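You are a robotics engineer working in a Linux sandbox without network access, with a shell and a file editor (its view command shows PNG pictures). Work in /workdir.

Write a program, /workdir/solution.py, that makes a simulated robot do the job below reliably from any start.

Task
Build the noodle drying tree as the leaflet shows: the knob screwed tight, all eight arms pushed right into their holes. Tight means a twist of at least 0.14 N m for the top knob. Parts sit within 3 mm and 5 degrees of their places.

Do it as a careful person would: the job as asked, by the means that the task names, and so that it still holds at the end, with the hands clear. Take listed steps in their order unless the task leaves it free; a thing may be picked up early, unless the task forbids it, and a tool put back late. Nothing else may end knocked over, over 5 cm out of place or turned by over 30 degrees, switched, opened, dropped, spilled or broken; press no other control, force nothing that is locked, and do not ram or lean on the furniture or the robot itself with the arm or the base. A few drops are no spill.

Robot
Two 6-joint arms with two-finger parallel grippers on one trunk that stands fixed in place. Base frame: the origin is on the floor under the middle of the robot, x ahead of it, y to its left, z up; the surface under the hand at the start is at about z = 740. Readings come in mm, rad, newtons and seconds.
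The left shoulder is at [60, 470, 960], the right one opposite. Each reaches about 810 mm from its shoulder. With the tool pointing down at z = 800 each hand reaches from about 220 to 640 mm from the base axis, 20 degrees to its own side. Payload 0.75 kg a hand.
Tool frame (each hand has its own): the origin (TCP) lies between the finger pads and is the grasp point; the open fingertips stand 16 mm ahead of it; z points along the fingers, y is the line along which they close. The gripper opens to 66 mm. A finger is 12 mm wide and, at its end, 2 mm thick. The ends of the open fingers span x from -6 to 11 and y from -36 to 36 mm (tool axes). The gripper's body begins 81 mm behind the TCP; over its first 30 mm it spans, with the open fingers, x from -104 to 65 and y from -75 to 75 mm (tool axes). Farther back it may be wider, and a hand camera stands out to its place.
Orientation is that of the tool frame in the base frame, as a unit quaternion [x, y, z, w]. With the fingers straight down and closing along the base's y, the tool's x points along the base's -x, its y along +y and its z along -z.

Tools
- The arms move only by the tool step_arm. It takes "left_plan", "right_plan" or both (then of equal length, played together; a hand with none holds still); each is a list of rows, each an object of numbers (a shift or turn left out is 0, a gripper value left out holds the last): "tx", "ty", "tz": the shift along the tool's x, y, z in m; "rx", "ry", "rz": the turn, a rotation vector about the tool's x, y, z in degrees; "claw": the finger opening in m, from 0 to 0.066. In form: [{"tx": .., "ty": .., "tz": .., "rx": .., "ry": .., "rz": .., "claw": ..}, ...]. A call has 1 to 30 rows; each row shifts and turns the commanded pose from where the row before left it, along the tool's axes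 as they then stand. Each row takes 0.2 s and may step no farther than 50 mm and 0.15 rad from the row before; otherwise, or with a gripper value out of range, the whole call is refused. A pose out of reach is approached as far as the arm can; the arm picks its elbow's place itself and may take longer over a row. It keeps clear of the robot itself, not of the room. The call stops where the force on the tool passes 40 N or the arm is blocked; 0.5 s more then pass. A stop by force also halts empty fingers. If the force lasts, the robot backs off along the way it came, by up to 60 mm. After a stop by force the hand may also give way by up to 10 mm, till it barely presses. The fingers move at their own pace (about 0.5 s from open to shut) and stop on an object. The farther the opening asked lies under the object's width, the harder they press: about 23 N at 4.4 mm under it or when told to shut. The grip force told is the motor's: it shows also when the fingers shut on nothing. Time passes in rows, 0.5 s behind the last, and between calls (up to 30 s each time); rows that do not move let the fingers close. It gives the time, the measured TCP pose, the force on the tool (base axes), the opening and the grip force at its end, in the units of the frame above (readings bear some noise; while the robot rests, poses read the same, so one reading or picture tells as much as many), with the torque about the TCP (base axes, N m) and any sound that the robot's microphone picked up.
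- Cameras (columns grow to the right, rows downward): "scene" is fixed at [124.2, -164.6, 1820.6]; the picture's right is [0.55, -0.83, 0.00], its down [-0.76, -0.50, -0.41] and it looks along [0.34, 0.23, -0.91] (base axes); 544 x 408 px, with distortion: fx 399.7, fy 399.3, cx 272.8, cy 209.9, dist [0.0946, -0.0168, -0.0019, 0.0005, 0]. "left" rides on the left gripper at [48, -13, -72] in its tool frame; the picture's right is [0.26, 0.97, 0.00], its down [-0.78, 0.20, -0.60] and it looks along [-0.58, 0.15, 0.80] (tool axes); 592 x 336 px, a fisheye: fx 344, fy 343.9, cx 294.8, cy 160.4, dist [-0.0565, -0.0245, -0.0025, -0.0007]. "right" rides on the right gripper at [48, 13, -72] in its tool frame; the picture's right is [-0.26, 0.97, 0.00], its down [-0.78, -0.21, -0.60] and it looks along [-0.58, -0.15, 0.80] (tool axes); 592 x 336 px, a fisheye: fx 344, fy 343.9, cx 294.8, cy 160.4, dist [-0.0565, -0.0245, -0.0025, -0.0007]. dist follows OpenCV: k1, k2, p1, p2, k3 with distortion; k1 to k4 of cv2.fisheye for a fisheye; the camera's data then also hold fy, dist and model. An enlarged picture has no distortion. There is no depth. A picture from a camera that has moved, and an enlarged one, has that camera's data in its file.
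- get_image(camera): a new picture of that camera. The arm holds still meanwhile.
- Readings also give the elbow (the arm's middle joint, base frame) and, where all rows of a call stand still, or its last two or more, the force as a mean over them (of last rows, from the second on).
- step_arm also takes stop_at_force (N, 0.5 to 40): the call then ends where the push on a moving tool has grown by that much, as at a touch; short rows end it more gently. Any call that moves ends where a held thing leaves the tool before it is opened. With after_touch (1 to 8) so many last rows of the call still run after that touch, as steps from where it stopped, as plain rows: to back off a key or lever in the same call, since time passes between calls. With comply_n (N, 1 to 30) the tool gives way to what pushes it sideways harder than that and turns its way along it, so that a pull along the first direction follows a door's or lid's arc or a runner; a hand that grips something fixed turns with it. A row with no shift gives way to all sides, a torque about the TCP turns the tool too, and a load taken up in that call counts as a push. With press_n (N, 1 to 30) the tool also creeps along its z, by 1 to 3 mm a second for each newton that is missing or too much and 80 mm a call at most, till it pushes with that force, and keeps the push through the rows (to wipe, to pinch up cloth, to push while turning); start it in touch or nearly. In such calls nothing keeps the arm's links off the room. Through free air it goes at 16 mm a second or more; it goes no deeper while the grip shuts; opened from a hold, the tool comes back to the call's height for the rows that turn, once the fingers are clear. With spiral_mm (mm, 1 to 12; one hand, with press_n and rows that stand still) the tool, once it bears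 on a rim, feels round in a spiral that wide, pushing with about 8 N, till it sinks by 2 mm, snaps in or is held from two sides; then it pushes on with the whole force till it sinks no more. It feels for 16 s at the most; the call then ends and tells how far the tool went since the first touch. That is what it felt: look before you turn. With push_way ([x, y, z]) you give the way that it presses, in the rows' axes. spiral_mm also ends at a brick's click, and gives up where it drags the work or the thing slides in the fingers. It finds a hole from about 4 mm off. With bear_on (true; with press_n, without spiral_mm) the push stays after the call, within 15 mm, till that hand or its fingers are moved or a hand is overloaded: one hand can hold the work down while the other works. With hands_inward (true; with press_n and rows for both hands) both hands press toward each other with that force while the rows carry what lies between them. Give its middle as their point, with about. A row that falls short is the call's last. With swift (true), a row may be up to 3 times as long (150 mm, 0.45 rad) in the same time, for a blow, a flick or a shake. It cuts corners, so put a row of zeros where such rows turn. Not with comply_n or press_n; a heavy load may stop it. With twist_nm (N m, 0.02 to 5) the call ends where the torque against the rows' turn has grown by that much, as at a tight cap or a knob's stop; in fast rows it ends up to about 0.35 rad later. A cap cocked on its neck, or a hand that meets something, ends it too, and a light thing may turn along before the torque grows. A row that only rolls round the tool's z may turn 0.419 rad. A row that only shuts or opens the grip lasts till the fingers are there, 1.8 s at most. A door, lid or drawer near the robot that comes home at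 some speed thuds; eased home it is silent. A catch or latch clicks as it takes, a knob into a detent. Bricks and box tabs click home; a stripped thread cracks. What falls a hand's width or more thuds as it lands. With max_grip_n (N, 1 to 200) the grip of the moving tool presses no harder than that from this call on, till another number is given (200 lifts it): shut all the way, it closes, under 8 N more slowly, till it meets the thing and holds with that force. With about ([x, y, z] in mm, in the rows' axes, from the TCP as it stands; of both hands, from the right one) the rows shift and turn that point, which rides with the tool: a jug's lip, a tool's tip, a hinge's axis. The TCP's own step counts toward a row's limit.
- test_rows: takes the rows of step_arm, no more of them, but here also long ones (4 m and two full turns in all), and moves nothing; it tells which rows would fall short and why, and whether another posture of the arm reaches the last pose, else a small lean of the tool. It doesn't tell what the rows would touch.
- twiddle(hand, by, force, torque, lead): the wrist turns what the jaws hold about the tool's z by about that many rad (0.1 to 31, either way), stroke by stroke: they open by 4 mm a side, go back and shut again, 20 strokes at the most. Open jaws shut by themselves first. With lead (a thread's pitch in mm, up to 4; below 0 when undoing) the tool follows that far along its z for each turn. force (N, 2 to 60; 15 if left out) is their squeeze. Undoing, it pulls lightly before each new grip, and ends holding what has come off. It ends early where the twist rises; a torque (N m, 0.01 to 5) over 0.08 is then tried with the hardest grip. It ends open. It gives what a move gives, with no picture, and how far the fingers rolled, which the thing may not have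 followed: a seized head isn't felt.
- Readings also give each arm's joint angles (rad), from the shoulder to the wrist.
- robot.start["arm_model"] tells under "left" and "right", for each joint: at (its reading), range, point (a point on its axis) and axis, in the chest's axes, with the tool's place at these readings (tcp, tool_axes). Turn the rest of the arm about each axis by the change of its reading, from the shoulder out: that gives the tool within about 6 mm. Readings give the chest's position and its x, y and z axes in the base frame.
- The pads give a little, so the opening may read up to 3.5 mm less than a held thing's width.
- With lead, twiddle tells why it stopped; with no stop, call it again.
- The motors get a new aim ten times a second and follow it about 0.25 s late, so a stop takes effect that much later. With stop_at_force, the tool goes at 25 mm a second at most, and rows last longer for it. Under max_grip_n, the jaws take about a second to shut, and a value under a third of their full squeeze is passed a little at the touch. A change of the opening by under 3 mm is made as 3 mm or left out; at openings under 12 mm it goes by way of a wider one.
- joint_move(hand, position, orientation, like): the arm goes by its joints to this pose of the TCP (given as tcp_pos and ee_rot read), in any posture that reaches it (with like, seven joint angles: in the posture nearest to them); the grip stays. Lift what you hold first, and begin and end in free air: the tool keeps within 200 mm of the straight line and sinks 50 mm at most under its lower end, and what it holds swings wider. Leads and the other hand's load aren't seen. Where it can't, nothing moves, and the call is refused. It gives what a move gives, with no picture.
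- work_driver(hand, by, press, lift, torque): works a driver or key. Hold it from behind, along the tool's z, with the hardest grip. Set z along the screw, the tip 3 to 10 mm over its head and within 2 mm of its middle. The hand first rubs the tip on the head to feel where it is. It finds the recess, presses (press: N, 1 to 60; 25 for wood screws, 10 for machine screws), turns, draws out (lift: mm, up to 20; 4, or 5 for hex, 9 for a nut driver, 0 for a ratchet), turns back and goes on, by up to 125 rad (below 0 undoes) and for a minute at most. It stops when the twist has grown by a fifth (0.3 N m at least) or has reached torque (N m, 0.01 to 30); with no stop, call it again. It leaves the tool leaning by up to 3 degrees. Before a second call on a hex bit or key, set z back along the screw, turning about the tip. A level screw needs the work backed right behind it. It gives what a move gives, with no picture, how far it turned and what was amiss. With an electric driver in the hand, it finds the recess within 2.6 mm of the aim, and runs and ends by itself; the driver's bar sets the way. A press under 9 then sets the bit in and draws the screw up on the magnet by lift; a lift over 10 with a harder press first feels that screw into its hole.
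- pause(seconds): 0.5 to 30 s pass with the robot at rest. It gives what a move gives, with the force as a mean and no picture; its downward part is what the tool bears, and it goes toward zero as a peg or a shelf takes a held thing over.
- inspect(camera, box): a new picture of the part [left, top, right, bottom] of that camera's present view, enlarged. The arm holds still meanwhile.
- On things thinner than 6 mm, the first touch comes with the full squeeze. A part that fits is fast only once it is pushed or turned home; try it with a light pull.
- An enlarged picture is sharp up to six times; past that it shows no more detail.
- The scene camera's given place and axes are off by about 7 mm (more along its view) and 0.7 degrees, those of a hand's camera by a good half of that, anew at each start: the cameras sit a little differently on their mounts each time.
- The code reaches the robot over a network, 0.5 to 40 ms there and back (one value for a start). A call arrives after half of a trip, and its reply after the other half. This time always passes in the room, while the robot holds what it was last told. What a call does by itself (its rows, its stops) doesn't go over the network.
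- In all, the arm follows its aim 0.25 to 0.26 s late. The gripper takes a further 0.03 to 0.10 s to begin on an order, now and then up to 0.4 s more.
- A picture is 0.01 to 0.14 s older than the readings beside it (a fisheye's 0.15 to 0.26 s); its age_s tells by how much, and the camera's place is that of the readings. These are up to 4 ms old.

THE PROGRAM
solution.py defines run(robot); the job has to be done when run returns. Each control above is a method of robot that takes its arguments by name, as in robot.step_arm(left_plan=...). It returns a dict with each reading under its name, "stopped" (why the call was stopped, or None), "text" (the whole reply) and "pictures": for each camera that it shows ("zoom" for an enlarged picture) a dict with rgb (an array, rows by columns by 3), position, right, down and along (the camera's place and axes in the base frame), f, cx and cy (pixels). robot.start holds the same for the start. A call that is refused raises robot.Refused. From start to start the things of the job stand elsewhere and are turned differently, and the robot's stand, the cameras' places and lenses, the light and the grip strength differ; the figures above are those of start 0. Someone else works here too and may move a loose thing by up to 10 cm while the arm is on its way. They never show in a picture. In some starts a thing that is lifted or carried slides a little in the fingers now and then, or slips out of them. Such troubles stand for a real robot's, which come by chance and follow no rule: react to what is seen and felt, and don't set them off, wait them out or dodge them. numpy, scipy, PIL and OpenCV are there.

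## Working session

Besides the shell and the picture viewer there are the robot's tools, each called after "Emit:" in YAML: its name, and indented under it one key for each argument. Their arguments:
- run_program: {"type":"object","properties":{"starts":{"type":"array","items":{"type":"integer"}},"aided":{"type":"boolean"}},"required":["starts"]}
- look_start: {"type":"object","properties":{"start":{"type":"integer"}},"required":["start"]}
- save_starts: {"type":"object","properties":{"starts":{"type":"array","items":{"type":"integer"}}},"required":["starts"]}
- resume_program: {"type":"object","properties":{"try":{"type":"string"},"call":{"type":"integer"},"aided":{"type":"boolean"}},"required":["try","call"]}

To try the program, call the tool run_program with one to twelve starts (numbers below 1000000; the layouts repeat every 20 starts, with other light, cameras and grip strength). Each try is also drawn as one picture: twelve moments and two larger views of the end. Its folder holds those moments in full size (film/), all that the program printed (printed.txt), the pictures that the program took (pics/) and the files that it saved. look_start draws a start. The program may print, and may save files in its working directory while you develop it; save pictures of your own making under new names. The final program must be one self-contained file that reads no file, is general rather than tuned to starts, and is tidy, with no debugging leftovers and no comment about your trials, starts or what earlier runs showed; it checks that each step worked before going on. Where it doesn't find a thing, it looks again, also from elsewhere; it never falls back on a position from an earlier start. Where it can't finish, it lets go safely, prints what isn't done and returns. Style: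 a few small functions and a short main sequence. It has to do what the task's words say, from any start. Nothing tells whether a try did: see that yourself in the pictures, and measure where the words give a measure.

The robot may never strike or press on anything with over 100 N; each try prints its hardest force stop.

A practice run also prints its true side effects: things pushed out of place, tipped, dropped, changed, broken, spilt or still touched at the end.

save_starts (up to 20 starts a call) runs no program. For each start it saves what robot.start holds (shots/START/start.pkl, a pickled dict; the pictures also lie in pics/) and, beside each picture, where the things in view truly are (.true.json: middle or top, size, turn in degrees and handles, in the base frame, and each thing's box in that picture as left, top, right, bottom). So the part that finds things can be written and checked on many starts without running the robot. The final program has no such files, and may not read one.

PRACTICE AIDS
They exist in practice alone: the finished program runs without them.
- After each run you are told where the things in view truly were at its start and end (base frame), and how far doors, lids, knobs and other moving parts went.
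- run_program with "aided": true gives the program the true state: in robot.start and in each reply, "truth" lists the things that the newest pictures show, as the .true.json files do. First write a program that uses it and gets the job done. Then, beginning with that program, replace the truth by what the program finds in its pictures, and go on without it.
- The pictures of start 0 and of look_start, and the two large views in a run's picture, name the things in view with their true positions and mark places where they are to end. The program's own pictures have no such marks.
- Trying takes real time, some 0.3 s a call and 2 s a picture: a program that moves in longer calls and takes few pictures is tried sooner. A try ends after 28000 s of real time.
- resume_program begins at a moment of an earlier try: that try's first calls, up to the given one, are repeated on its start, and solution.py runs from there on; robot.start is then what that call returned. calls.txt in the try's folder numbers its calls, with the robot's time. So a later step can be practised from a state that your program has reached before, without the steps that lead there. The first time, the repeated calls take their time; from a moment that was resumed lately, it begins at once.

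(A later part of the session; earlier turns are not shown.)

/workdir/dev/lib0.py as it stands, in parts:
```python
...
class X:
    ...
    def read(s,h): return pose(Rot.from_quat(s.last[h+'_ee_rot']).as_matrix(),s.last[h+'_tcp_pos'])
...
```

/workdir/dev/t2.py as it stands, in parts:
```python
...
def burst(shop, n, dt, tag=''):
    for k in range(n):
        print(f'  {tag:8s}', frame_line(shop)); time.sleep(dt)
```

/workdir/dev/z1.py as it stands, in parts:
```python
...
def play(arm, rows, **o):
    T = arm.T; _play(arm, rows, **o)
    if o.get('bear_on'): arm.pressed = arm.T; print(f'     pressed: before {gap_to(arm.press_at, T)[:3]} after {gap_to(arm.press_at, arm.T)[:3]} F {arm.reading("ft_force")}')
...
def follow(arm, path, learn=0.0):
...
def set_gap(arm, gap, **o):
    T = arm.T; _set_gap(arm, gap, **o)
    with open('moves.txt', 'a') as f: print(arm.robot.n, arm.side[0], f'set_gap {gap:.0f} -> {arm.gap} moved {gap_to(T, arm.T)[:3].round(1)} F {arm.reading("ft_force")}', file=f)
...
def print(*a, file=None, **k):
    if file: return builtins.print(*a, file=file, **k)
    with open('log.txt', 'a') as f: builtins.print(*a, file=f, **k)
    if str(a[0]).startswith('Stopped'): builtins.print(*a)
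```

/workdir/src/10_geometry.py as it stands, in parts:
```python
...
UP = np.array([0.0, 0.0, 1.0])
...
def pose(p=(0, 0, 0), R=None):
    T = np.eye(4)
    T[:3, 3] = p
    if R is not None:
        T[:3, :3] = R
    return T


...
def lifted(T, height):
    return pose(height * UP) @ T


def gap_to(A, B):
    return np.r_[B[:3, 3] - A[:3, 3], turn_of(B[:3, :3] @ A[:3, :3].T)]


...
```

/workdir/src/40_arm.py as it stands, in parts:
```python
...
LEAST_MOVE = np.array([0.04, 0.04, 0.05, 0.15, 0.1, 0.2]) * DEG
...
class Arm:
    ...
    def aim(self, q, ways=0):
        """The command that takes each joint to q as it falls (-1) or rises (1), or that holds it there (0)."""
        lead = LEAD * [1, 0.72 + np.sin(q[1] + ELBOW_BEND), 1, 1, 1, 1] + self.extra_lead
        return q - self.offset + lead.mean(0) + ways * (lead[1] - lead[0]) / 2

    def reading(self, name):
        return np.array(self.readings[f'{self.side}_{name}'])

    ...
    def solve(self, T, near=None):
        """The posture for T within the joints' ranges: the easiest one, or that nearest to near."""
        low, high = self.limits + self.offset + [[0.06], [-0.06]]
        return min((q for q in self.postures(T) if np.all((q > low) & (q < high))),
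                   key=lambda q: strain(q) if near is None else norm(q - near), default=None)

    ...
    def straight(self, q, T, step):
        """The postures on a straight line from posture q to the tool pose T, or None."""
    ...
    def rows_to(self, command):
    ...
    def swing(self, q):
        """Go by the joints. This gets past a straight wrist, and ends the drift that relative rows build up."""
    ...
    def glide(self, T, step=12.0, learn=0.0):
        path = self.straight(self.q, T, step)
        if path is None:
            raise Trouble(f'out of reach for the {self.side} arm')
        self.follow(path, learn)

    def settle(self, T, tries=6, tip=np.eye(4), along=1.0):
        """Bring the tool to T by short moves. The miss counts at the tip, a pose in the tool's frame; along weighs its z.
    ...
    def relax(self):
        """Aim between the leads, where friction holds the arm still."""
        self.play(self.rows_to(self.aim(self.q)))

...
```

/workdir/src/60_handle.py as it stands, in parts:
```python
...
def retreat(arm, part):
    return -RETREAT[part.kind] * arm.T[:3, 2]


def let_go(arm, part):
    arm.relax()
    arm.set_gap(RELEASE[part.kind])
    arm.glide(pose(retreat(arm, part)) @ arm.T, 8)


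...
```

```bash
cd /workdir; cat > dev/variant.py <<'EOF'
burst(shop, 1, 0, 'start')
R.relax()
burst(shop, 1, 0, 'relaxed')
R.set_gap(36)
burst(shop, 1, 0, 'opened')
R.glide(pose(retreat(R, dowel)) @ R.T, 8)
burst(shop, 1, 0, 'away')
T = L.T
L.swing(L.q)
print('swing moved', gap_to(T, L.T)[:3], L.reading('ft_force'))
burst(shop, 1, 0, 'swung')
L.glide(lifted(L.T, 25), 3)
burst(shop, 4, 0.4, 'lifted')
EOF
cat > /tmp/sa.py <<'EOF'
import json, sys, numpy as np
R = [json.loads(l) for l in open(sys.argv[1]) if l.startswith('{')]
R = [r for r in R if np.isfinite(r['true']) and r['true'] < 5]
for v in [k for k in R[0] if k[0] == 'v']:
    for hub in 'dark hub', 'red hub':
        e = np.array([r[v][2] - r['true'] for r in R if r['hub'] == hub]); x = np.array([r[v][0] for r in R if r['hub'] == hub])
        print(v, hub, len(e), 'nan', np.isnan(e).sum(), f'mean {np.nanmean(e):.2f} sd {np.nanstd(e):.2f} min {np.nanmin(e):.1f} max {np.nanmax(e):.1f} | offx {np.nanmean(x):.1f} sd {np.nanstd(x):.2f}')
EOF
python3 /tmp/sa.py /tmp/sea1.txt
```

```text
v0 dark hub 94 nan 0 mean 0.65 sd 0.59 min -1.1 max 1.8 | offx 3.4 sd 0.48
v0 red hub 104 nan 0 mean 0.54 sd 0.76 min -2.5 max 2.0 | offx 3.4 sd 0.64
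v1 dark hub 94 nan 0 mean 0.67 sd 0.61 min -0.9 max 2.2 | offx 3.4 sd 0.38
v1 red hub 104 nan 0 mean 0.72 sd 0.56 min -0.4 max 1.9 | offx 3.5 sd 0.44
v2 dark hub 94 nan 0 mean 0.37 sd 0.65 min -0.9 max 4.1 | offx 3.1 sd 0.49
v2 red hub 104 nan 0 mean 0.21 sd 0.70 min -1.4 max 2.3 | offx 3.0 sd 0.46
v3 dark hub 94 nan 0 mean 0.70 sd 0.59 min -0.9 max 1.9 | offx 3.4 sd 0.59
v3 red hub 104 nan 0 mean 0.72 sd 0.62 min -0.7 max 2.1 | offx 3.4 sd 0.72
v4 dark hub 94 nan 0 mean 0.50 sd 0.61 min -1.1 max 2.2 | offx 3.4 sd 0.55
v4 red hub 104 nan 0 mean 0.38 sd 0.68 min -1.9 max 2.3 | offx 3.4 sd 0.62
v5 dark hub 94 nan 0 mean 0.79 sd 0.59 min -0.7 max 2.2 | offx 3.5 sd 0.43
v5 red hub 104 nan 0 mean 0.83 sd 0.54 min -0.3 max 2.1 | offx 3.5 sd 0.52
```

Emit:
resume_program:
  try: "065_start34"
  call: 1412
  aided: true

```text
start 34: the program ran to its end; ended at 2394 s after 14 calls; force stops 0; side effects: none; picture: runs/067_start34/film.png
truly, at the start (base frame, mm): weighted tree base middle [507.0, 22.0, 756.0], turned -16.0 degrees; square post middle [481.0, 436.0, 765.0], turned -91.0 degrees; long sleeve middle [496.0, 314.0, 798.0], turned -80.0 degrees; dark hub middle [332.0, 354.0, 758.0], turned 69.0 degrees; short sleeve middle [753.0, 333.0, 760.0], turned -6.0 degrees; red hub middle [357.0, 205.0, 760.0], turned 73.0 degrees; thick washer middle [512.0, 381.0, 752.0], turned -81.0 degrees; dowel arm middle [542.0, -134.0, 762.0], turned -8.0 degrees; dowel arm middle [537.0, -168.0, 762.0], turned -8.0 degrees; dowel arm middle [531.0, -203.0, 762.0], turned -8.0 degrees; dowel arm middle [526.0, -237.0, 762.0], turned -8.0 degrees; dowel arm middle [521.0, -272.0, 762.0], turned -8.0 degrees; dowel arm middle [516.0, -307.0,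 762.0], turned -8.0 degrees; dowel arm middle [511.0, -341.0, 762.0], turned -8.0 degrees; dowel arm middle [506.0, -376.0, 762.0], turned -8.0 degrees; top knob middle [508.0, 202.0, 762.0], turned -142.0 degrees
truly, at the end (base frame, mm): weighted tree base middle [390.0, 66.0, 756.0], turned -12.0 degrees; long sleeve middle [390.0, 66.0, 822.0], turned 163.0 degrees; dark hub middle [390.0, 66.0, 884.0], turned -102.0 degrees; short sleeve middle [390.0, 66.0, 916.0], turned -124.0 degrees; red hub middle [390.0, 66.0, 948.0], turned 169.0 degrees; thick washer middle [390.0, 65.0, 964.0], turned -176.0 degrees; dowel arm middle [470.0, 49.0, 881.0], turned 168.0 degrees; dowel arm middle [407.0, 146.0, 881.0], turned 78.0 degrees; dowel arm middle [373.0, -15.0, 881.0], turned 79.0 degrees; dowel arm middle [310.0, 84.0, 881.0], turned -13.0 degrees; dowel arm middle [463.0, 113.0, 943.0], turned 32.0 degrees; dowel arm middle [438.0, -7.0, 943.0], turned 123.0 degrees; dowel arm middle [340.0, 138.0, 943.0], turned -55.0 degrees; dowel arm middle [321.0, 16.0, 944.0], turned 36.0 degrees; top knob middle [390.0, 66.0, 984.0], turned -167.0 degrees; dowel board middle [524.0, -253.0, 751.0], turned -99.0 degrees
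```

```bash
cd /workdir; cat runs/067_start34/log.txt; tail -16 runs/067_start34/calls.txt
```

```text
  start    -145 h-0.2 z944 935/954 t18 |  -57 h-0.5 z947 941/953 t16 |   34 h 0.1 z945 935/954 t54 |  126 h 1.0 z945 936/953 t3 || hub [390.0, 65.0, 948.0] 936/960 y169 t0
  relaxed  -144 h 0.4 z945 935/954 t19 |  -57 h-0.5 z947 941/953 t16 |   34 h 0.9 z945 935/955 t54 |  126 h 1.0 z945 937/953 t3 || hub [390.0, 65.0, 948.0] 936/960 y169 t0
  opened   -144 h 0.4 z945 935/954 t19 |  -57 h-0.5 z945 935/954 t18 |   34 h 0.9 z945 935/955 t54 |  126 h 1.0 z945 937/953 t3 || hub [390.0, 65.0, 948.0] 936/960 y169 t0
  away     -144 h 0.4 z945 935/954 t18 |  -57 h-0.5 z945 935/954 t18 |   34 h 0.9 z945 935/955 t54 |  126 h 1.0 z945 937/953 t3 || hub [390.0, 65.0, 948.0] 936/960 y169 t0
swing moved [0.1 0.  0.2] [-0.2  1.  -0.3]
  swung    -145 h-0.2 z945 935/954 t18 |  -57 h-0.5 z945 935/954 t18 |   34 h 0.9 z945 935/955 t54 |  126 h 1.0 z945 937/953 t3 || hub [390.0, 65.0, 948.0] 936/960 y169 t0
  lifted   -144 h 3.2 z944 934/954 t19 |  -57 h 5.4 z943 932/954 t19 |   33 h 4.8 z943 932/955 t53 |  125 h 5.7 z943 933/953 t5 || hub [390.0, 66.0, 948.0] 936/960 y169 t0
  lifted   -144 h 3.2 z944 934/954 t19 |  -57 h 5.4 z943 932/954 t19 |   33 h 4.8 z943 932/955 t53 |  125 h 5.7 z943 933/953 t5 || hub [390.0, 66.0, 948.0] 936/960 y169 t0
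  lifted   -144 h 3.2 z944 934/954 t19 |  -57 h 5.4 z943 932/954 t19 |   33 h 4.8 z943 932/955 t53 |  125 h 5.7 z943 933/953 t5 || hub [390.0, 66.0, 948.0] 936/960 y169 t0
  lifted   -144 h 3.2 z944 934/954 t19 |  -57 h 5.4 z943 932/954 t19 |   33 h 4.8 z943 932/955 t53 |  125 h 5.7 z943 933/953 t5 || hub [390.0, 66.0, 948.0] 936/960 y169 t0
1411 2384.8 s pause
1412 2384.8 s get_image
1413 2384.8 s get_image
1414 2385.5 s step_arm
1415 2385.5 s get_image
1416 2386.6 s step_arm
1417 2386.6 s get_image
1418 2388.9 s step_arm
1419 2388.9 s get_image
1420 2389.7 s joint_move
1421 2389.7 s get_image
1422 2392.6 s step_arm
1423 2392.6 s get_image
1424 2393.0 s get_image
1425 2393.4 s get_image
1426 2393.8 s get_image
```

```bash
cd /workdir; cat > dev/variant.py <<'EOF'
k = 0
while True:
    try: os.mkdir(f'/tmp/var/{k}'); break
    except FileExistsError: k += 1
print('VARIANT', k)
let_go(R, dowel)
T0 = L.T
def state(tag):
    print(f'  {tag:8s} L {gap_to(T0, L.T)[:3]} F {L.reading("ft_force")}'); burst(shop, 1, 0, '')
def fine(tag):
    pic = shop.robot._r.inspect(camera='right', box=BOX)['pictures']['zoom']['rgb']; cv2.imwrite(f'z_{shop.robot.n}_{tag}.png', pic[:, :, ::-1])
exec(open('/workdir/dev/variants.py').read().split('#---')[k])
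burst(shop, 3, 1.0, 'end')
EOF
cat > dev/variants.py <<'EOF'
L.swing(L.q); state('swung')
path = L.straight(L.q, lifted(L.T, 25), 3); start = L.q
ways = (np.abs(np.array(path) - start).max(0) > LEAST_MOVE) * np.sign(path[0] - start); print('ways', ways)
L.play(L.rows_to(L.aim(start, ways))); state('lead')
for i, q in enumerate(path[:4]):
    L.play(L.rows_to(L.aim(q, ways))); state(f'row {i}')
L.follow(path[4:]); state('top')
#---
L.swing(L.q); L.glide(lifted(L.T, 40), 41); state('fast')
#---
L.swing(L.solve(lifted(L.T, 30), L.q)); state('swing')
#---
L.swing(L.q); L.glide(lifted(L.T, 5), 0.25); state('slow'); L.glide(lifted(L.T, 20), 3); state('top')
EOF
rm -rf /tmp/var; mkdir /tmp/var
```

```text
(no output)
```

Emit:
resume_program:
  try: "065_start34"
  call: 1412
  aided: true

```text
start 34: the program ran to its end; ended at 2397 s after 20 calls; force stops 0; side effects: none; picture: runs/068_start34/film.png
truly, at the start (base frame, mm): weighted tree base middle [507.0, 22.0, 756.0], turned -16.0 degrees; square post middle [481.0, 436.0, 765.0], turned -91.0 degrees; long sleeve middle [496.0, 314.0, 798.0], turned -80.0 degrees; dark hub middle [332.0, 354.0, 758.0], turned 69.0 degrees; short sleeve middle [753.0, 333.0, 760.0], turned -6.0 degrees; red hub middle [357.0, 205.0, 760.0], turned 73.0 degrees; thick washer middle [512.0, 381.0, 752.0], turned -81.0 degrees; dowel arm middle [542.0, -134.0, 762.0], turned -8.0 degrees; dowel arm middle [537.0, -168.0, 762.0], turned -8.0 degrees; dowel arm middle [531.0, -203.0, 762.0], turned -8.0 degrees; dowel arm middle [526.0, -237.0, 762.0], turned -8.0 degrees; dowel arm middle [521.0, -272.0, 762.0], turned -8.0 degrees; dowel arm middle [516.0, -307.0, 762.0], turned -8.0 degrees;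 dowel arm middle [511.0, -341.0, 762.0], turned -8.0 degrees; dowel arm middle [506.0, -376.0, 762.0], turned -8.0 degrees; top knob middle [508.0, 202.0, 762.0], turned -142.0 degrees
truly, at the end (base frame, mm): weighted tree base middle [390.0, 66.0, 756.0], turned -12.0 degrees; long sleeve middle [390.0, 66.0, 822.0], turned 163.0 degrees; dark hub middle [390.0, 66.0, 884.0], turned -102.0 degrees; short sleeve middle [390.0, 66.0, 916.0], turned -124.0 degrees; red hub middle [390.0, 66.0, 948.0], turned 169.0 degrees; thick washer middle [390.0, 66.0, 965.0], turned -176.0 degrees; dowel arm middle [470.0, 49.0, 881.0], turned 168.0 degrees; dowel arm middle [407.0, 146.0, 881.0], turned 78.0 degrees; dowel arm middle [373.0, -15.0, 881.0], turned 79.0 degrees; dowel arm middle [309.0, 82.0, 881.0], turned -11.0 degrees; dowel arm middle [489.0, 56.0, 768.0], turned -3.0 degrees; dowel arm middle [439.0, -6.0, 944.0], turned 125.0 degrees; dowel arm middle [364.0, 167.0, 745.0], turned -2.0 degrees; dowel arm middle [317.0, 15.0, 942.0], turned 36.0 degrees; top knob middle [390.0, 66.0, 984.0], turned -167.0 degrees; dowel board middle [524.0, -253.0, 751.0], turned -99.0 degrees
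```

Emit:
resume_program:
  try: "065_start34"
  call: 1412
  aided: true

```text
start 34: the program ran to its end; ended at 2393 s after 9 calls; force stops 0; side effects: hw tree arm6 on the floor; picture: runs/069_start34/film.png
truly, at the start (base frame, mm): weighted tree base middle [507.0, 22.0, 756.0], turned -16.0 degrees; square post middle [481.0, 436.0, 765.0], turned -91.0 degrees; long sleeve middle [496.0, 314.0, 798.0], turned -80.0 degrees; dark hub middle [332.0, 354.0, 758.0], turned 69.0 degrees; short sleeve middle [753.0, 333.0, 760.0], turned -6.0 degrees; red hub middle [357.0, 205.0, 760.0], turned 73.0 degrees; thick washer middle [512.0, 381.0, 752.0], turned -81.0 degrees; dowel arm middle [542.0, -134.0, 762.0], turned -8.0 degrees; dowel arm middle [537.0, -168.0, 762.0], turned -8.0 degrees; dowel arm middle [531.0, -203.0, 762.0], turned -8.0 degrees; dowel arm middle [526.0, -237.0, 762.0], turned -8.0 degrees; dowel arm middle [521.0, -272.0, 762.0], turned -8.0 degrees; dowel arm middle [516.0, -307.0, 762.0], turned -8.0 degrees; dowel arm middle [511.0, -341.0, 762.0], turned -8.0 degrees; dowel arm middle [506.0, -376.0, 762.0], turned -8.0 degrees; top knob middle [508.0, 202.0, 762.0], turned -142.0 degrees
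truly, at the end (base frame, mm): weighted tree base middle [390.0, 66.0, 756.0], turned -12.0 degrees; long sleeve middle [390.0, 66.0, 822.0], turned 163.0 degrees; dark hub middle [390.0, 66.0, 884.0], turned -102.0 degrees; short sleeve middle [390.0, 66.0, 916.0], turned -124.0 degrees; red hub middle [390.0, 65.0, 948.0], turned 169.0 degrees; thick washer middle [390.0, 65.0, 965.0], turned -177.0 degrees; dowel arm middle [470.0, 49.0, 881.0], turned 168.0 degrees; dowel arm middle [407.0, 146.0, 881.0], turned 78.0 degrees; dowel arm middle [373.0, -15.0, 881.0], turned 79.0 degrees; dowel arm middle [310.0, 83.0, 881.0], turned -13.0 degrees; dowel arm middle [451.0, 99.0, 778.0], turned 77.0 degrees; dowel arm middle [440.0, -14.0, 917.0], turned 122.0 degrees; dowel arm middle [335.0, 141.0, 931.0], turned -53.0 degrees; dowel arm middle [325.0, 2.0, 782.0], turned 52.0 degrees; top knob middle [390.0, 66.0, 984.0], turned -167.0 degrees; dowel board middle [524.0, -253.0, 751.0], turned -99.0 degrees
```

Emit:
resume_program:
  try: "065_start34"
  call: 1412
  aided: true

```text
start 34: the program ran to its end; ended at 2392 s after 8 calls; force stops 0; side effects: none; picture: runs/070_start34/film.png
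truly, at the start (base frame, mm): weighted tree base middle [507.0, 22.0, 756.0], turned -16.0 degrees; square post middle [481.0, 436.0, 765.0], turned -91.0 degrees; long sleeve middle [496.0, 314.0, 798.0], turned -80.0 degrees; dark hub middle [332.0, 354.0, 758.0], turned 69.0 degrees; short sleeve middle [753.0, 333.0, 760.0], turned -6.0 degrees; red hub middle [357.0, 205.0, 760.0], turned 73.0 degrees; thick washer middle [512.0, 381.0, 752.0], turned -81.0 degrees; dowel arm middle [542.0, -134.0, 762.0], turned -8.0 degrees; dowel arm middle [537.0, -168.0, 762.0], turned -8.0 degrees; dowel arm middle [531.0, -203.0, 762.0], turned -8.0 degrees; dowel arm middle [526.0, -237.0, 762.0], turned -8.0 degrees; dowel arm middle [521.0, -272.0, 762.0], turned -8.0 degrees; dowel arm middle [516.0, -307.0, 762.0], turned -8.0 degrees; dowel arm middle [511.0, -341.0, 762.0], turned -8.0 degrees; dowel arm middle [506.0, -376.0, 762.0], turned -8.0 degrees; top knob middle [508.0, 202.0, 762.0], turned -142.0 degrees
truly, at the end (base frame, mm): weighted tree base middle [390.0, 66.0, 756.0], turned -12.0 degrees; long sleeve middle [390.0, 66.0, 822.0], turned 163.0 degrees; dark hub middle [390.0, 66.0, 884.0], turned -102.0 degrees; short sleeve middle [390.0, 66.0, 916.0], turned -124.0 degrees; red hub middle [389.0, 65.0, 948.0], turned 169.0 degrees; thick washer middle [390.0, 65.0, 965.0], turned -176.0 degrees; dowel arm middle [470.0, 49.0, 881.0], turned 168.0 degrees; dowel arm middle [407.0, 146.0, 881.0], turned 78.0 degrees; dowel arm middle [373.0, -15.0, 881.0], turned 78.0 degrees; dowel arm middle [310.0, 84.0, 881.0], turned -13.0 degrees; dowel arm middle [474.0, 116.0, 860.0], turned 31.0 degrees; dowel arm middle [439.0, -7.0, 943.0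], turned 125.0 degrees; dowel arm middle [335.0, 140.0, 943.0], turned -53.0 degrees; dowel arm middle [315.0, 16.0, 942.0], turned 34.0 degrees; top knob middle [390.0, 66.0, 984.0], turned -167.0 degrees; dowel board middle [524.0, -253.0, 751.0], turned -99.0 degrees
```

Emit:
resume_program:
  try: "065_start34"
  call: 1412
  aided: true

```text
start 34: the program ran to its end; ended at 2400 s after 11 calls; force stops 0; side effects: none; picture: runs/071_start34/film.png
truly, at the start (base frame, mm): weighted tree base middle [507.0, 22.0, 756.0], turned -16.0 degrees; square post middle [481.0, 436.0, 765.0], turned -91.0 degrees; long sleeve middle [496.0, 314.0, 798.0], turned -80.0 degrees; dark hub middle [332.0, 354.0, 758.0], turned 69.0 degrees; short sleeve middle [753.0, 333.0, 760.0], turned -6.0 degrees; red hub middle [357.0, 205.0, 760.0], turned 73.0 degrees; thick washer middle [512.0, 381.0, 752.0], turned -81.0 degrees; dowel arm middle [542.0, -134.0, 762.0], turned -8.0 degrees; dowel arm middle [537.0, -168.0, 762.0], turned -8.0 degrees; dowel arm middle [531.0, -203.0, 762.0], turned -8.0 degrees; dowel arm middle [526.0, -237.0, 762.0], turned -8.0 degrees; dowel arm middle [521.0, -272.0, 762.0], turned -8.0 degrees; dowel arm middle [516.0, -307.0, 762.0], turned -8.0 degrees; dowel arm middle [511.0, -341.0, 762.0], turned -8.0 degrees; dowel arm middle [506.0, -376.0, 762.0], turned -8.0 degrees; top knob middle [508.0, 202.0, 762.0], turned -142.0 degrees
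truly, at the end (base frame, mm): weighted tree base middle [390.0, 66.0, 756.0], turned -12.0 degrees; long sleeve middle [390.0, 66.0, 822.0], turned 163.0 degrees; dark hub middle [390.0, 66.0, 884.0], turned -102.0 degrees; short sleeve middle [390.0, 66.0, 916.0], turned -124.0 degrees; red hub middle [390.0, 66.0, 948.0], turned 169.0 degrees; thick washer middle [389.0, 66.0, 964.0], turned -177.0 degrees; dowel arm middle [470.0, 49.0, 881.0], turned 168.0 degrees; dowel arm middle [407.0, 146.0, 881.0], turned 78.0 degrees; dowel arm middle [373.0, -15.0, 881.0], turned 78.0 degrees; dowel arm middle [310.0, 84.0, 881.0], turned -13.0 degrees; dowel arm middle [461.0, 112.0, 944.0], turned 32.0 degrees; dowel arm middle [437.0, -4.0, 944.0], turned 124.0 degrees; dowel arm middle [338.0, 136.0, 943.0], turned -53.0 degrees; dowel arm middle [320.0, 16.0, 944.0], turned 37.0 degrees; top knob middle [390.0, 66.0, 984.0], turned -167.0 degrees; dowel board middle [524.0, -253.0, 751.0], turned -99.0 degrees
```

```bash
cd /workdir; for r in $(ls runs | tail -4); do echo == $r; cat runs/$r/log.txt; done
```

```text
== 068_start34
VARIANT 0
  swung    L [-0.  -0.2  0.2] F [ 0.6 -1.   0. ]
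           -145 h 0.7 z945 935/954 t19 |  -57 h-0.5 z945 935/954 t18 |   33 h 0.4 z945 936/955 t54 |  126 h 1.0 z945 937/953 t3 || hub [390.0, 65.0, 948.0] 936/960 y169 t0
ways [ 0. -1. -1.  0.  1. -0.]
  lead     L [-0.8  -0.09  0.7 ] F [ 2.1 -3.6 -2.3]
           -145 h 0.7 z945 936/954 t19 |  -57 h-0.5 z947 939/954 t19 |   34 h 0.9 z947 940/954 t54 |  126 h 1.0 z946 940/953 t2 || hub [390.0, 66.0, 948.0] 936/960 y169 t0
  row 0    L [-0.7  -0.19  1.01] F [ 0.5 -1.5 -6.9]
           -145 h 2.1 z949 942/956 t18 |  -56 h 0.9 z950 942/959 t19 |   33 h 2.6 z949 941/956 t54 |  125 h 2.6 z944 936/953 t3 || hub [390.0, 66.0, 948.0] 936/960 y169 t0
  row 1    L [-0.51 -0.57  3.01] F [ 0.3  0.2 -7.5]
           -145 h 3.4 z947 941/953 t18 |  -55 h 4.3 z944 935/954 t18 |   32 h 5.7 z944 933/955 t54 |  125 h 6.2 z944 934/954 t18 || hub [389.0, 66.0, 948.0] 936/960 y169 t0
  row 2    L [-0.51  0.15  4.91] F [ 0.4 -0.3 -8.3]
           -145 h 7.1 z941 928/954 t19 |  -55 h 4.3 z943 932/954 t18 || hub [390.0, 65.0, 948.0] 936/961 y169 t1
  row 3    L [-0.01 -0.62  8.22] F [-0.3  1.2 -6.8]
           -145 h 7.1 z942 930/954 t19 |  -56 h 5.1 z944 933/954 t23 || hub [390.0, 66.0, 948.0] 936/960 y169 t0
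  top      L [-0.43 -0.39 21.94] F [-0.1 -0.2 -7.5]
           -145 h 7.1 z942 930/954 t19 |  -56 h 5.1 z944 933/954 t23 || hub [390.0, 66.0, 948.0] 936/960 y169 t0
  end      -145 h 7.1 z942 930/954 t19 |  -56 h 5.1 z944 933/954 t23 || hub [390.0, 66.0, 948.0] 936/960 y169 t0
  end      -145 h 7.1 z942 930/954 t19 |  -56 h 5.1 z944 933/954 t23 || hub [390.0, 66.0, 948.0] 936/960 y169 t0
  end      -145 h 7.1 z942 930/954 t19 |  -56 h 5.1 z944 933/954 t23 || hub [390.0, 66.0, 948.0] 936/960 y169 t0
== 069_start34
VARIANT 1
  fast     L [-0.35 -0.33 38.77] F [-1.2 -0.2 -7. ]
           -144 h 3.2 z944 934/954 t19 |  -57 h 2.6 z944 935/954 t18 |   33 h 1.8 z944 934/954 t54 |  125 h 2.6 z946 940/953 t1 || hub [390.0, 66.0, 948.0] 936/960 y169 t0
  end      -144 h 3.2 z944 934/954 t19 |  -57 h 2.6 z946 938/954 t18 |   33 h 1.8 z944 934/955 t54 |  125 h 2.6 z945 936/953 t3 || hub [390.0, 66.0, 948.0] 936/960 y169 t0
  end      -144 h 6.8 z944 935/954 t19 |  -58 h 5.7 z945 936/954 t18 |   35 h 5.7 z946 939/954 t54 |  126 h 5.4 z943 934/953 t4 || hub [390.0, 66.0, 948.0] 936/960 y169 t0
  end       -58 h11.5 z917 880/953 t33 |  126 h11.8 z931 908/953 t15 || hub [390.0, 65.0, 948.0] 936/960 y169 t0
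== 070_start34
VARIANT 2
  swing    L [ 0.17 -0.51 17.92] F [-0.5  0.7 -7.9]
           -145 h 0.7 z945 936/954 t20 |  -57 h 0.4 z945 936/954 t18 |   34 h 1.5 z945 935/955 t53 |  126 h 1.8 z947 942/952 t1 || hub [390.0, 66.0, 948.0] 936/960 y169 t0
  end      -145 h 1.2 z945 936/954 t20 |  -57 h 0.4 z945 936/954 t18 |   34 h 1.5 z945 934/955 t53 |  126 h 1.8 z946 938/953 t2 || hub [390.0, 66.0, 948.0] 936/960 y169 t0
  end      -146 h 2.9 z943 933/954 t18 |  -56 h 2.3 z946 937/954 t19 |   33 h 4.8 z945 934/955 t54 |  126 h 4.0 z943 933/953 t5 || hub [389.0, 66.0, 948.0] 936/961 y169 t1
  end      -146 h 6.8 z942 929/954 t19 |  -55 h 5.7 z943 932/953 t5 |  126 h10.4 z943 933/953 t4 || hub [389.0, 65.0, 948.0] 936/960 y169 t0
== 071_start34
VARIANT 3
  slow     L [-0.7  -0.08  2.91] F [ 1.8 -2.3 -5.8]
           -144 h 4.0 z944 935/953 t4 |  -56 h 2.3 z944 935/954 t19 |   33 h 2.6 z944 934/955 t54 |  127 h 5.2 z943 933/953 t4 || hub [390.0, 66.0, 948.0] 936/960 y169 t0
  top      L [-1.52  0.88 19.14] F [-0.5 -0.3 -8. ]
           -144 h 4.0 z944 935/953 t4 |  -56 h 2.3 z944 935/954 t19 |   33 h 2.6 z944 934/955 t54 |  127 h 5.2 z943 933/953 t4 || hub [390.0, 66.0, 948.0] 936/960 y169 t0
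  end      -144 h 4.0 z944 935/953 t4 |  -56 h 2.3 z944 935/954 t19 |   33 h 2.6 z944 934/955 t54 |  127 h 5.2 z943 933/953 t4 || hub [390.0, 66.0, 948.0] 936/960 y169 t0
  end      -144 h 4.0 z944 935/953 t4 |  -56 h 2.3 z944 935/954 t19 |   33 h 2.6 z944 934/955 t54 |  127 h 5.2 z943 933/953 t4 || hub [390.0, 66.0, 948.0] 936/960 y169 t0
  end      -144 h 4.0 z944 935/953 t4 |  -56 h 2.3 z944 935/954 t19 |   33 h 2.6 z944 934/955 t54 |  127 h 5.2 z943 933/953 t4 || hub [390.0, 66.0, 948.0] 936/960 y169 t0
```

```bash
cd /workdir; cat > /tmp/tab.py <<'EOF'
import re, glob
for f in sorted(glob.glob('/workdir/runs/065*/log.txt')):
    prev, press, last = {}, None, ''
    for l in open(f):
        if '  press ' in l: press = l.split('press')[1].split('strain')[0].strip(); rep = repair
        if 'push home' in l: repair = True
        if 'take dowel' in l: repair = False
        if 'pressed:' in l: pressed = l.split('pressed:')[1].strip()
        if '  height ' in l: last = re.sub(r'off \[.*?\] ', '', l.split('height')[1].strip()).split('dowel')[0]
        if ' ALL ' in l:
            now = [(k[0], int(k[1:]), float(v)) for k, v in (x.split(':') for x in l.split(' ALL ')[1].split())]
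            red = [(a, h) for k, a, h in now if k == 'r']
            if press:
                d = [next((round(h - h0, 1) for a0, h0 in prev if abs((a - a0 + 180) % 360 - 180) < 20), f'new{h}') for a, h in red]
                print(f.split('/')[-2][-2:], 'R' if rep else ' ', press, '|', pressed.split(' F')[0], '|', last, '| hub then', re.search(r'hub (\[.*?\])', l).group(1) if 'hub [' in l else '', d)
            prev, press = red, None
EOF
python3 /tmp/tab.py | sed 's/\.0\([],]\)/\1/g; s/, 948//g'
```

```text
21   left lean 45 aside -15 | before [0.3  0.02 2.07] after [ 1.74 -1.39 -0.03] | -1.0 tilt [0.22 0.  ] TRUE h -1.6 dz -1.0 hub [381, 100] y-171.0  | hub then [380, 100] ['new-0.2', 0.4, 0.3]
21   left lean 35 aside -0 | before [-0.12  0.17  2.42] after [ 2.5  -1.    0.38] | -1.2 tilt [ 0.37 -0.11] TRUE h 0.4 dz 1.0 hub [383, 99] y-170.0  | hub then [381, 100] [1, -0.4, 0.2, 'new0.1']
24   left lean 45 aside -30 | before [-0.65  0.39  1.98] after [ 0.38 -1.68 -0.08] | -0.5 tilt [0.06 0.11] TRUE h -0.7 dz -1.0 hub [338, 70] y24.0  | hub then [337, 68] ['new0.3', 0.5, -0.4]
24   left lean 35 aside -0 | before [ 0.24 -0.24  2.45] after [ 1.81 -1.98 -1.3 ] | -0.4 tilt [ 0.3  -0.22] TRUE h 1.0 dz 1.0 hub [339, 66] y24.0  | hub then [338, 67] [-0.6, 0, -0.3, 'new1.9']
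24 R right lean 35 aside 30 | before [-0.81 -0.48  1.94] after [0.18 1.45 1.76] | 0.7 tilt [ 0.8  -0.93] TRUE h 0.3 dz 1.0 hub [342, 67] y24.0  | hub then [338, 68] [0.8, 0.6, 0.6, -1.3]
27   left lean 35 aside 0 | before [0.12 0.72 2.88] after [ 0.17 -0.27  1.93] | 0.0 tilt [ 0.3  -0.19] TRUE h 0.6 dz 1.0 hub [359, -59] y-122.0  | hub then [359, -58] [0.5, -0.8, 'new-0.4']
27   left lean 35 aside -15 | before [-0.3   0.28  1.42] after [-0.13 -1.39  1.07] | 0.2 tilt [ 0.71 -0.07] TRUE h -0.4 dz 1.0 hub [362, -59] y-125.0  | hub then [360, -58] ['new0.6', -0.1, 0.3, 0.4]
32 R right lean 35 aside -0 | before [ 0.1  -0.05  2.71] after [1.45 2.14 0.59] | 1.7 tilt [-0.91  1.36] TRUE h -1.0 dz 4.0 hub [363, 55] y-73.0  | hub then [368, 51] [-0.9]
32   left lean 35 aside -0 | before [0.12 0.65 1.54] after [ 1.52 -1.16  1.14] | 0.2 tilt [0.18 0.01] TRUE h -0.5 dz 0.0 hub [369, 50] y-74.0  | hub then [369, 50] ['new2.2', 0.8, 0.8]
32   left lean 35 aside -0 | before [-0.53  0.11  2.5 ] after [ 1.39 -1.32 -0.85] | -2.5 tilt [ 0.07 -0.16] TRUE h -0.5 dz 0.0 hub [370, 49] y-74.0  | hub then [369, 50] [0.9, 0.9, 0.4, 'new-0.5']
32 R right lean 35 aside 0 | before [ 0.37 -0.69  2.47] after [0.98 0.71 1.15] | 0.9 tilt [-0.  -0.2] TRUE h -0.5 dz 0.0 hub [369, 50] y-74.0  | hub then [369, 50] [-0.9, 0.4, -2.1, 0.9]
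32 R right lean 35 aside -0 | before [0.28 0.15 1.12] after [1.84 3.02 0.79] | -0.5 tilt [0.22 0.09] TRUE h -1.0 dz 1.0 hub [369, 52] y-74.0  | hub then [369, 51] [0, -2.6, 0, 0]
32 R right lean 35 aside -0 | before [0.01 0.37 1.31] after [0.93 1.87 0.8 ] | 0.3 tilt [0.08 0.52] TRUE h -0.7 dz 0.0 hub [369, 51, 884] y-164.0  | hub then [369, 50, 884] [0, -0.5, 0.9, -0.5]
33   left lean 35 aside -15 | before [-0.23  1.19  1.65] after [ 1.95 -2.01  0.88] | 0.5 tilt [-0.18 -0.44] TRUE h -0.3 dz -1.0 hub [358, 45] y-87.0  | hub then [357, 45] ['new-0.4', -0.2, 1.9]
33   left lean 35 aside -0 | before [0.57 0.32 2.13] after [ 2.03 -1.69  0.13] | 0.1 tilt [ 0.29 -0.24] TRUE h 1.6 dz 1.0 hub [359, 45] y-86.0  | hub then [358, 45] [0.7, 0, -0.7, 'new1.6']
33 R right lean 35 aside 15 | before [-0.15  0.73  0.21] after [0.03 1.29 0.03] | 0.4 tilt [ 0.4 -0.5] TRUE h -0.5 dz 0.0 hub [359, 45] y-86.0  | hub then [358, 46] [0.8, 0.8, 0, -2]
33 R right lean 35 aside -0 | before [-0.06 -0.62  1.08] after [0.72 0.63 0.49] | 0.4 tilt [-0.01 -0.13] TRUE h 0.1 dz -1.0 hub [358, 47] y-87.0  | hub then [358, 46] [5.1]
33 R right lean 35 aside -0 | before [0.35 0.03 2.78] after [0.18 0.9  2.52] | 1.0 tilt [-0.08 -0.15] TRUE h -1.2 dz -1.0 hub [357, 46] y-86.0  | hub then [357, 46] [-6.4]
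34   right lean 35 aside 0 | before [0.49 0.13 2.35] after [0.84 1.15 1.26] | 0.2 tilt [0.26 0.29] TRUE h -0.2 dz 0.0 hub [391, 67] y169.0  | hub then [390, 67] [0.6, 1.1, 'new1.5']
34   left lean 45 aside -30 | before [-0.8   0.38  1.85] after [ 1.68 -1.89 -0.01] | -0.1 tilt [0.9  0.46] TRUE h -0.5 dz 0.0 hub [392, 68] y168.0  | hub then [390, 67] ['new0.1', 0.2, 0.3, -0.6]
35   right lean 35 aside 0 | before [-0.46  0.85  2.69] after [1.05 2.2  0.79] | 0.5 tilt [ 0.71 -0.04] TRUE h -0.1 dz -1.0 hub [344, 46] y143.0  | hub then [342, 46] [-1.1, 0, 'new0.9']
35   left lean 35 aside -0 | before [ 0.17 -0.15  3.44] after [ 1.24 -1.94 -0.89] | -1.2 tilt [0.46 0.13] TRUE h -1.2 dz 0.0 hub [343, 45] y143.0  | hub then [342, 46] ['new-0.1', 1.3, 1, -0.9]
36   right lean 35 aside 0 | before [0.66 0.27 1.74] after [0.56 0.09 0.77] | 0.7 tilt [0.51 0.24] TRUE h -0.4 dz -2.0 hub [400, 63] y-39.0  | hub then [398, 64] [0.8, -0.1, 'new-0.5']
36   left lean 35 aside -0 | before [0.16 0.43 1.61] after [ 1.83 -1.69 -0.14] | -1.2 tilt [0.75 0.43] TRUE h -0.7 dz 0.0 hub [401, 63] y-39.0  | hub then [399, 63] ['new0.4', 0.1, 0.2, 0]
37 R right lean 45 aside 0 | before [ 0.16 -0.21  1.32] after [1.96 2.43 0.26] | 0.8 tilt [ 1.28 -0.12] TRUE h -0.8 dz 2.0 hub [422, 92, 884] y95.0  | hub then [419, 93, 884] []
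37   left lean 45 aside -15 | before [-0.41  1.28  2.2 ] after [1.1  0.01 0.85] | -1.7 tilt [0.72 0.4 ] TRUE h -0.4 dz 0.0 hub [421, 96] y-177.0  | hub then [419, 94] ['new-0.4', 1.3, -0.1]
37   left lean 35 aside -0 | before [-0.18  0.26  3.81] after [ 0.82 -1.82  1.44] | -1.3 tilt [ 0.4  -0.21] TRUE h 1.0 dz 1.0 hub [420, 92] y-175.0  | hub then [419, 92] [-0.5, -0.4, 0.9, 'new0.9']
38   right lean 35 aside 0 | before [0.25 0.73 1.83] after [0.76 1.54 1.22] | 1.6 tilt [ 1.29 -1.08] TRUE h 0.0 dz 2.0 hub [389, 51] y-121.0  | hub then [385, 55] [0.4, -0.5, 'new0.2']
38   left lean 35 aside -0 | before [ 0.98 -0.61  2.88] after [ 2.29 -2.52  0.22] | 0.0 tilt [ 0.34 -0.62] TRUE h -0.5 dz 0.0 hub [387, 55] y-122.0  | hub then [386, 55] ['new0.5', -0.4, -0.5, -0.2]
39   left lean 35 aside 0 | before [-0.21  0.03  1.34] after [ 0.91 -2.13 -0.72] | 0.2 tilt [ 0.41 -0.24] TRUE h 1.3 dz 1.0 hub [348, -50] y159.0  | hub then [347, -49] [0, 0.8, 'new2.2']
39   left lean 35 aside -15 | before [-0.23 -0.62  2.27] after [ 0.65 -2.09  1.32] | 0.4 tilt [ 0.36 -0.79] TRUE h -0.5 dz -1.0 hub [347, -51] y157.0  | hub then [347, -49] ['new-0.1', 1, -0.2, -0.8]
43   right lean 35 aside 0 | before [-0.2  -0.08  2.7 ] after [ 2.27  4.12 -0.24] | 0.1 tilt [0.59 0.12] TRUE h -0.5 dz -1.0 hub [352, 69] y-101.0  | hub then [350, 68] [0.2, 0, 'new-0.2']
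43   left lean 35 aside -30 | before [ 0.19 -0.44  2.03] after [ 1.08 -2.9   1.35] | 0.4 tilt [1.03 0.13] TRUE h -0.5 dz 2.0 hub [352, 68] y-102.0  | hub then [350, 67] ['new-0.7', -0.2, 0.3, 0.4]
```

```bash
cd /workdir; cat > dev/variant.py <<'EOF'
k = 0
while True:
    try: os.mkdir(f'/tmp/var/{k}'); break
    except FileExistsError: k += 1
print('VARIANT', k)
T0 = L.T
out = seat.T[:3, 2]; side = np.cross(UP, out)
def state(tag):
    print(f'  {tag:8s} L {gap_to(T0, L.T)[:3]} F {L.reading("ft_force")}'); burst(shop, 1, 0, '')
def lift():
    L.swing(L.q); L.glide(lifted(L.T, 25), 3); state('lifted')
def press():
    T = lifted(T0, -1.5)
    L.settle(lifted(T, 20), 2); L.glide(lifted(T, 6), 3); L.settle(lifted(T, 2), 2)
    L.play([{}] * 8, press_n=5, push_way=(-L.T[2, :3]).tolist(), bear_on=True); state('pressed')
L.press_at = T0
exec(open('/workdir/dev/variants.py').read().split('#---')[k])
burst(shop, 2, 1.5, 'end')
EOF
cat > dev/variants.py <<'EOF'
lift(); burst(shop, 2, 1.0, 'held')
let_go(R, dowel); state('let go')
#---
R.glide(pose(-4 * out) @ R.T, 1.5); state('pushed')
let_go(R, dowel); state('let go'); lift()
#---
let_go(R, dowel); L.swing(L.q); L.glide(pose([-0.7, 1.4, -1]) @ L.T, 0.5); state('centred'); L.glide(lifted(L.T, 25), 3); state('lifted')
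#---
R.glide(pose(5 * side) @ R.T, 1.5); state('twisted')
let_go(R, dowel); state('let go'); lift()
#---
let_go(R, dowel); L.play([{}] * 8, press_n=15, push_way=(-L.T[2, :3]).tolist(), bear_on=True); state('harder'); lift()
#---
R.glide(lifted(R.T, 3), 1); state('raised')
let_go(R, dowel); state('let go'); lift()
EOF
rm -rf /tmp/var; mkdir /tmp/var
```

```text
(no output)
```

Emit:
resume_program:
  try: "065_start34"
  call: 1412
  aided: true

```text
start 34: the program ran to its end; ended at 2396 s after 11 calls; force stops 0; side effects: none; picture: runs/072_start34/film.png
truly, at the start (base frame, mm): weighted tree base middle [507.0, 22.0, 756.0], turned -16.0 degrees; square post middle [481.0, 436.0, 765.0], turned -91.0 degrees; long sleeve middle [496.0, 314.0, 798.0], turned -80.0 degrees; dark hub middle [332.0, 354.0, 758.0], turned 69.0 degrees; short sleeve middle [753.0, 333.0, 760.0], turned -6.0 degrees; red hub middle [357.0, 205.0, 760.0], turned 73.0 degrees; thick washer middle [512.0, 381.0, 752.0], turned -81.0 degrees; dowel arm middle [542.0, -134.0, 762.0], turned -8.0 degrees; dowel arm middle [537.0, -168.0, 762.0], turned -8.0 degrees; dowel arm middle [531.0, -203.0, 762.0], turned -8.0 degrees; dowel arm middle [526.0, -237.0, 762.0], turned -8.0 degrees; dowel arm middle [521.0, -272.0, 762.0], turned -8.0 degrees; dowel arm middle [516.0, -307.0, 762.0], turned -8.0 degrees; dowel arm middle [511.0, -341.0, 762.0], turned -8.0 degrees; dowel arm middle [506.0, -376.0, 762.0], turned -8.0 degrees; top knob middle [508.0, 202.0, 762.0], turned -142.0 degrees
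truly, at the end (base frame, mm): weighted tree base middle [390.0, 66.0, 756.0], turned -12.0 degrees; long sleeve middle [390.0, 66.0, 822.0], turned 163.0 degrees; dark hub middle [390.0, 66.0, 884.0], turned -102.0 degrees; short sleeve middle [390.0, 66.0, 916.0], turned -124.0 degrees; red hub middle [390.0, 66.0, 948.0], turned 168.0 degrees; thick washer middle [390.0, 65.0, 964.0], turned -176.0 degrees; dowel arm middle [470.0, 49.0, 881.0], turned 168.0 degrees; dowel arm middle [407.0, 146.0, 881.0], turned 77.0 degrees; dowel arm middle [373.0, -15.0, 881.0], turned 79.0 degrees; dowel arm middle [310.0, 84.0, 881.0], turned -13.0 degrees; dowel arm middle [446.0, 186.0, 752.0], turned 29.0 degrees; dowel arm middle [436.0, -5.0, 944.0], turned 123.0 degrees; dowel arm middle [357.0, 125.0, 776.0], turned -21.0 degrees; dowel arm middle [322.0, -79.0, 744.0], turned 27.0 degrees; top knob middle [389.0, 66.0, 984.0], turned -167.0 degrees; dowel board middle [524.0, -253.0, 751.0], turned -99.0 degrees
```

Emit:
resume_program:
  try: "065_start34"
  call: 1412
  aided: true

```text
start 34: the program ran to its end; ended at 2396 s after 11 calls; force stops 0; side effects: none; picture: runs/073_start34/film.png
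truly, at the start (base frame, mm): weighted tree base middle [507.0, 22.0, 756.0], turned -16.0 degrees; square post middle [481.0, 436.0, 765.0], turned -91.0 degrees; long sleeve middle [496.0, 314.0, 798.0], turned -80.0 degrees; dark hub middle [332.0, 354.0, 758.0], turned 69.0 degrees; short sleeve middle [753.0, 333.0, 760.0], turned -6.0 degrees; red hub middle [357.0, 205.0, 760.0], turned 73.0 degrees; thick washer middle [512.0, 381.0, 752.0], turned -81.0 degrees; dowel arm middle [542.0, -134.0, 762.0], turned -8.0 degrees; dowel arm middle [537.0, -168.0, 762.0], turned -8.0 degrees; dowel arm middle [531.0, -203.0, 762.0], turned -8.0 degrees; dowel arm middle [526.0, -237.0, 762.0], turned -8.0 degrees; dowel arm middle [521.0, -272.0, 762.0], turned -8.0 degrees; dowel arm middle [516.0, -307.0, 762.0], turned -8.0 degrees; dowel arm middle [511.0, -341.0, 762.0], turned -8.0 degrees; dowel arm middle [506.0, -376.0, 762.0], turned -8.0 degrees; top knob middle [508.0, 202.0, 762.0], turned -142.0 degrees
truly, at the end (base frame, mm): weighted tree base middle [390.0, 66.0, 756.0], turned -12.0 degrees; long sleeve middle [390.0, 66.0, 822.0], turned 163.0 degrees; dark hub middle [390.0, 66.0, 884.0], turned -102.0 degrees; short sleeve middle [390.0, 66.0, 916.0], turned -124.0 degrees; red hub middle [390.0, 66.0, 948.0], turned 169.0 degrees; thick washer middle [390.0, 65.0, 964.0], turned -177.0 degrees; dowel arm middle [470.0, 48.0, 881.0], turned 168.0 degrees; dowel arm middle [407.0, 146.0, 881.0], turned 78.0 degrees; dowel arm middle [373.0, -15.0, 881.0], turned 78.0 degrees; dowel arm middle [310.0, 84.0, 881.0], turned -13.0 degrees; dowel arm middle [435.0, 112.0, 780.0], turned 14.0 degrees; dowel arm middle [461.0, 19.0, 777.0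], turned 161.0 degrees; dowel arm middle [330.0, 130.0, 776.0], turned -39.0 degrees; dowel arm middle [131.0, 155.0, 60.0], turned -36.0 degrees; top knob middle [390.0, 66.0, 984.0], turned -167.0 degrees; dowel board middle [524.0, -253.0, 751.0], turned -99.0 degrees
```

Emit:
resume_program:
  try: "065_start34"
  call: 1412
  aided: true

```text
start 34: the program ran to its end; ended at 2396 s after 10 calls; force stops 0; side effects: none; picture: runs/074_start34/film.png
truly, at the start (base frame, mm): weighted tree base middle [507.0, 22.0, 756.0], turned -16.0 degrees; square post middle [481.0, 436.0, 765.0], turned -91.0 degrees; long sleeve middle [496.0, 314.0, 798.0], turned -80.0 degrees; dark hub middle [332.0, 354.0, 758.0], turned 69.0 degrees; short sleeve middle [753.0, 333.0, 760.0], turned -6.0 degrees; red hub middle [357.0, 205.0, 760.0], turned 73.0 degrees; thick washer middle [512.0, 381.0, 752.0], turned -81.0 degrees; dowel arm middle [542.0, -134.0, 762.0], turned -8.0 degrees; dowel arm middle [537.0, -168.0, 762.0], turned -8.0 degrees; dowel arm middle [531.0, -203.0, 762.0], turned -8.0 degrees; dowel arm middle [526.0, -237.0, 762.0], turned -8.0 degrees; dowel arm middle [521.0, -272.0, 762.0], turned -8.0 degrees; dowel arm middle [516.0, -307.0, 762.0], turned -8.0 degrees; dowel arm middle [511.0, -341.0, 762.0], turned -8.0 degrees; dowel arm middle [506.0, -376.0, 762.0], turned -8.0 degrees; top knob middle [508.0, 202.0, 762.0], turned -142.0 degrees
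truly, at the end (base frame, mm): weighted tree base middle [390.0, 66.0, 756.0], turned -12.0 degrees; long sleeve middle [390.0, 66.0, 822.0], turned 163.0 degrees; dark hub middle [390.0, 66.0, 884.0], turned -102.0 degrees; short sleeve middle [390.0, 66.0, 916.0], turned -124.0 degrees; red hub middle [390.0, 66.0, 948.0], turned 169.0 degrees; thick washer middle [390.0, 65.0, 964.0], turned -177.0 degrees; dowel arm middle [470.0, 48.0, 881.0], turned 168.0 degrees; dowel arm middle [407.0, 146.0, 881.0], turned 78.0 degrees; dowel arm middle [373.0, -15.0, 881.0], turned 78.0 degrees; dowel arm middle [310.0, 84.0, 881.0], turned -13.0 degrees; dowel arm middle [446.0, 106.0, 776.0], turned 70.0 degrees; dowel arm middle [502.0, 33.0, 763.0], turned 132.0 degrees; dowel arm middle [75.0, 161.0, 50.0], turned 124.0 degrees; dowel arm middle [346.0, -21.0, 769.0], turned 75.0 degrees; top knob middle [390.0, 66.0, 984.0], turned -167.0 degrees; dowel board middle [524.0, -253.0, 751.0], turned -99.0 degrees
```

Emit:
resume_program:
  try: "065_start34"
  call: 1412
  aided: true

```text
start 34: the program ran to its end; ended at 2396 s after 11 calls; force stops 0; side effects: none; picture: runs/075_start34/film.png
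truly, at the start (base frame, mm): weighted tree base middle [507.0, 22.0, 756.0], turned -16.0 degrees; square post middle [481.0, 436.0, 765.0], turned -91.0 degrees; long sleeve middle [496.0, 314.0, 798.0], turned -80.0 degrees; dark hub middle [332.0, 354.0, 758.0], turned 69.0 degrees; short sleeve middle [753.0, 333.0, 760.0], turned -6.0 degrees; red hub middle [357.0, 205.0, 760.0], turned 73.0 degrees; thick washer middle [512.0, 381.0, 752.0], turned -81.0 degrees; dowel arm middle [542.0, -134.0, 762.0], turned -8.0 degrees; dowel arm middle [537.0, -168.0, 762.0], turned -8.0 degrees; dowel arm middle [531.0, -203.0, 762.0], turned -8.0 degrees; dowel arm middle [526.0, -237.0, 762.0], turned -8.0 degrees; dowel arm middle [521.0, -272.0, 762.0], turned -8.0 degrees; dowel arm middle [516.0, -307.0, 762.0], turned -8.0 degrees; dowel arm middle [511.0, -341.0, 762.0], turned -8.0 degrees; dowel arm middle [506.0, -376.0, 762.0], turned -8.0 degrees; top knob middle [508.0, 202.0, 762.0], turned -142.0 degrees
truly, at the end (base frame, mm): weighted tree base middle [390.0, 66.0, 756.0], turned -12.0 degrees; long sleeve middle [390.0, 66.0, 822.0], turned 164.0 degrees; dark hub middle [390.0, 66.0, 884.0], turned -102.0 degrees; short sleeve middle [390.0, 66.0, 916.0], turned -124.0 degrees; red hub middle [390.0, 66.0, 948.0], turned 171.0 degrees; thick washer middle [389.0, 65.0, 964.0], turned -176.0 degrees; dowel arm middle [470.0, 49.0, 881.0], turned 168.0 degrees; dowel arm middle [406.0, 146.0, 881.0], turned 78.0 degrees; dowel arm middle [373.0, -15.0, 881.0], turned 79.0 degrees; dowel arm middle [310.0, 83.0, 881.0], turned -13.0 degrees; dowel arm middle [458.0, 114.0, 945.0], turned 35.0 degrees; dowel arm middle [438.0, -1.0, 945.0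], turned 126.0 degrees; dowel arm middle [340.0, 133.0, 945.0], turned -54.0 degrees; dowel arm middle [324.0, 16.0, 945.0], turned 37.0 degrees; top knob middle [390.0, 66.0, 984.0], turned -167.0 degrees; dowel board middle [524.0, -253.0, 751.0], turned -99.0 degrees
```

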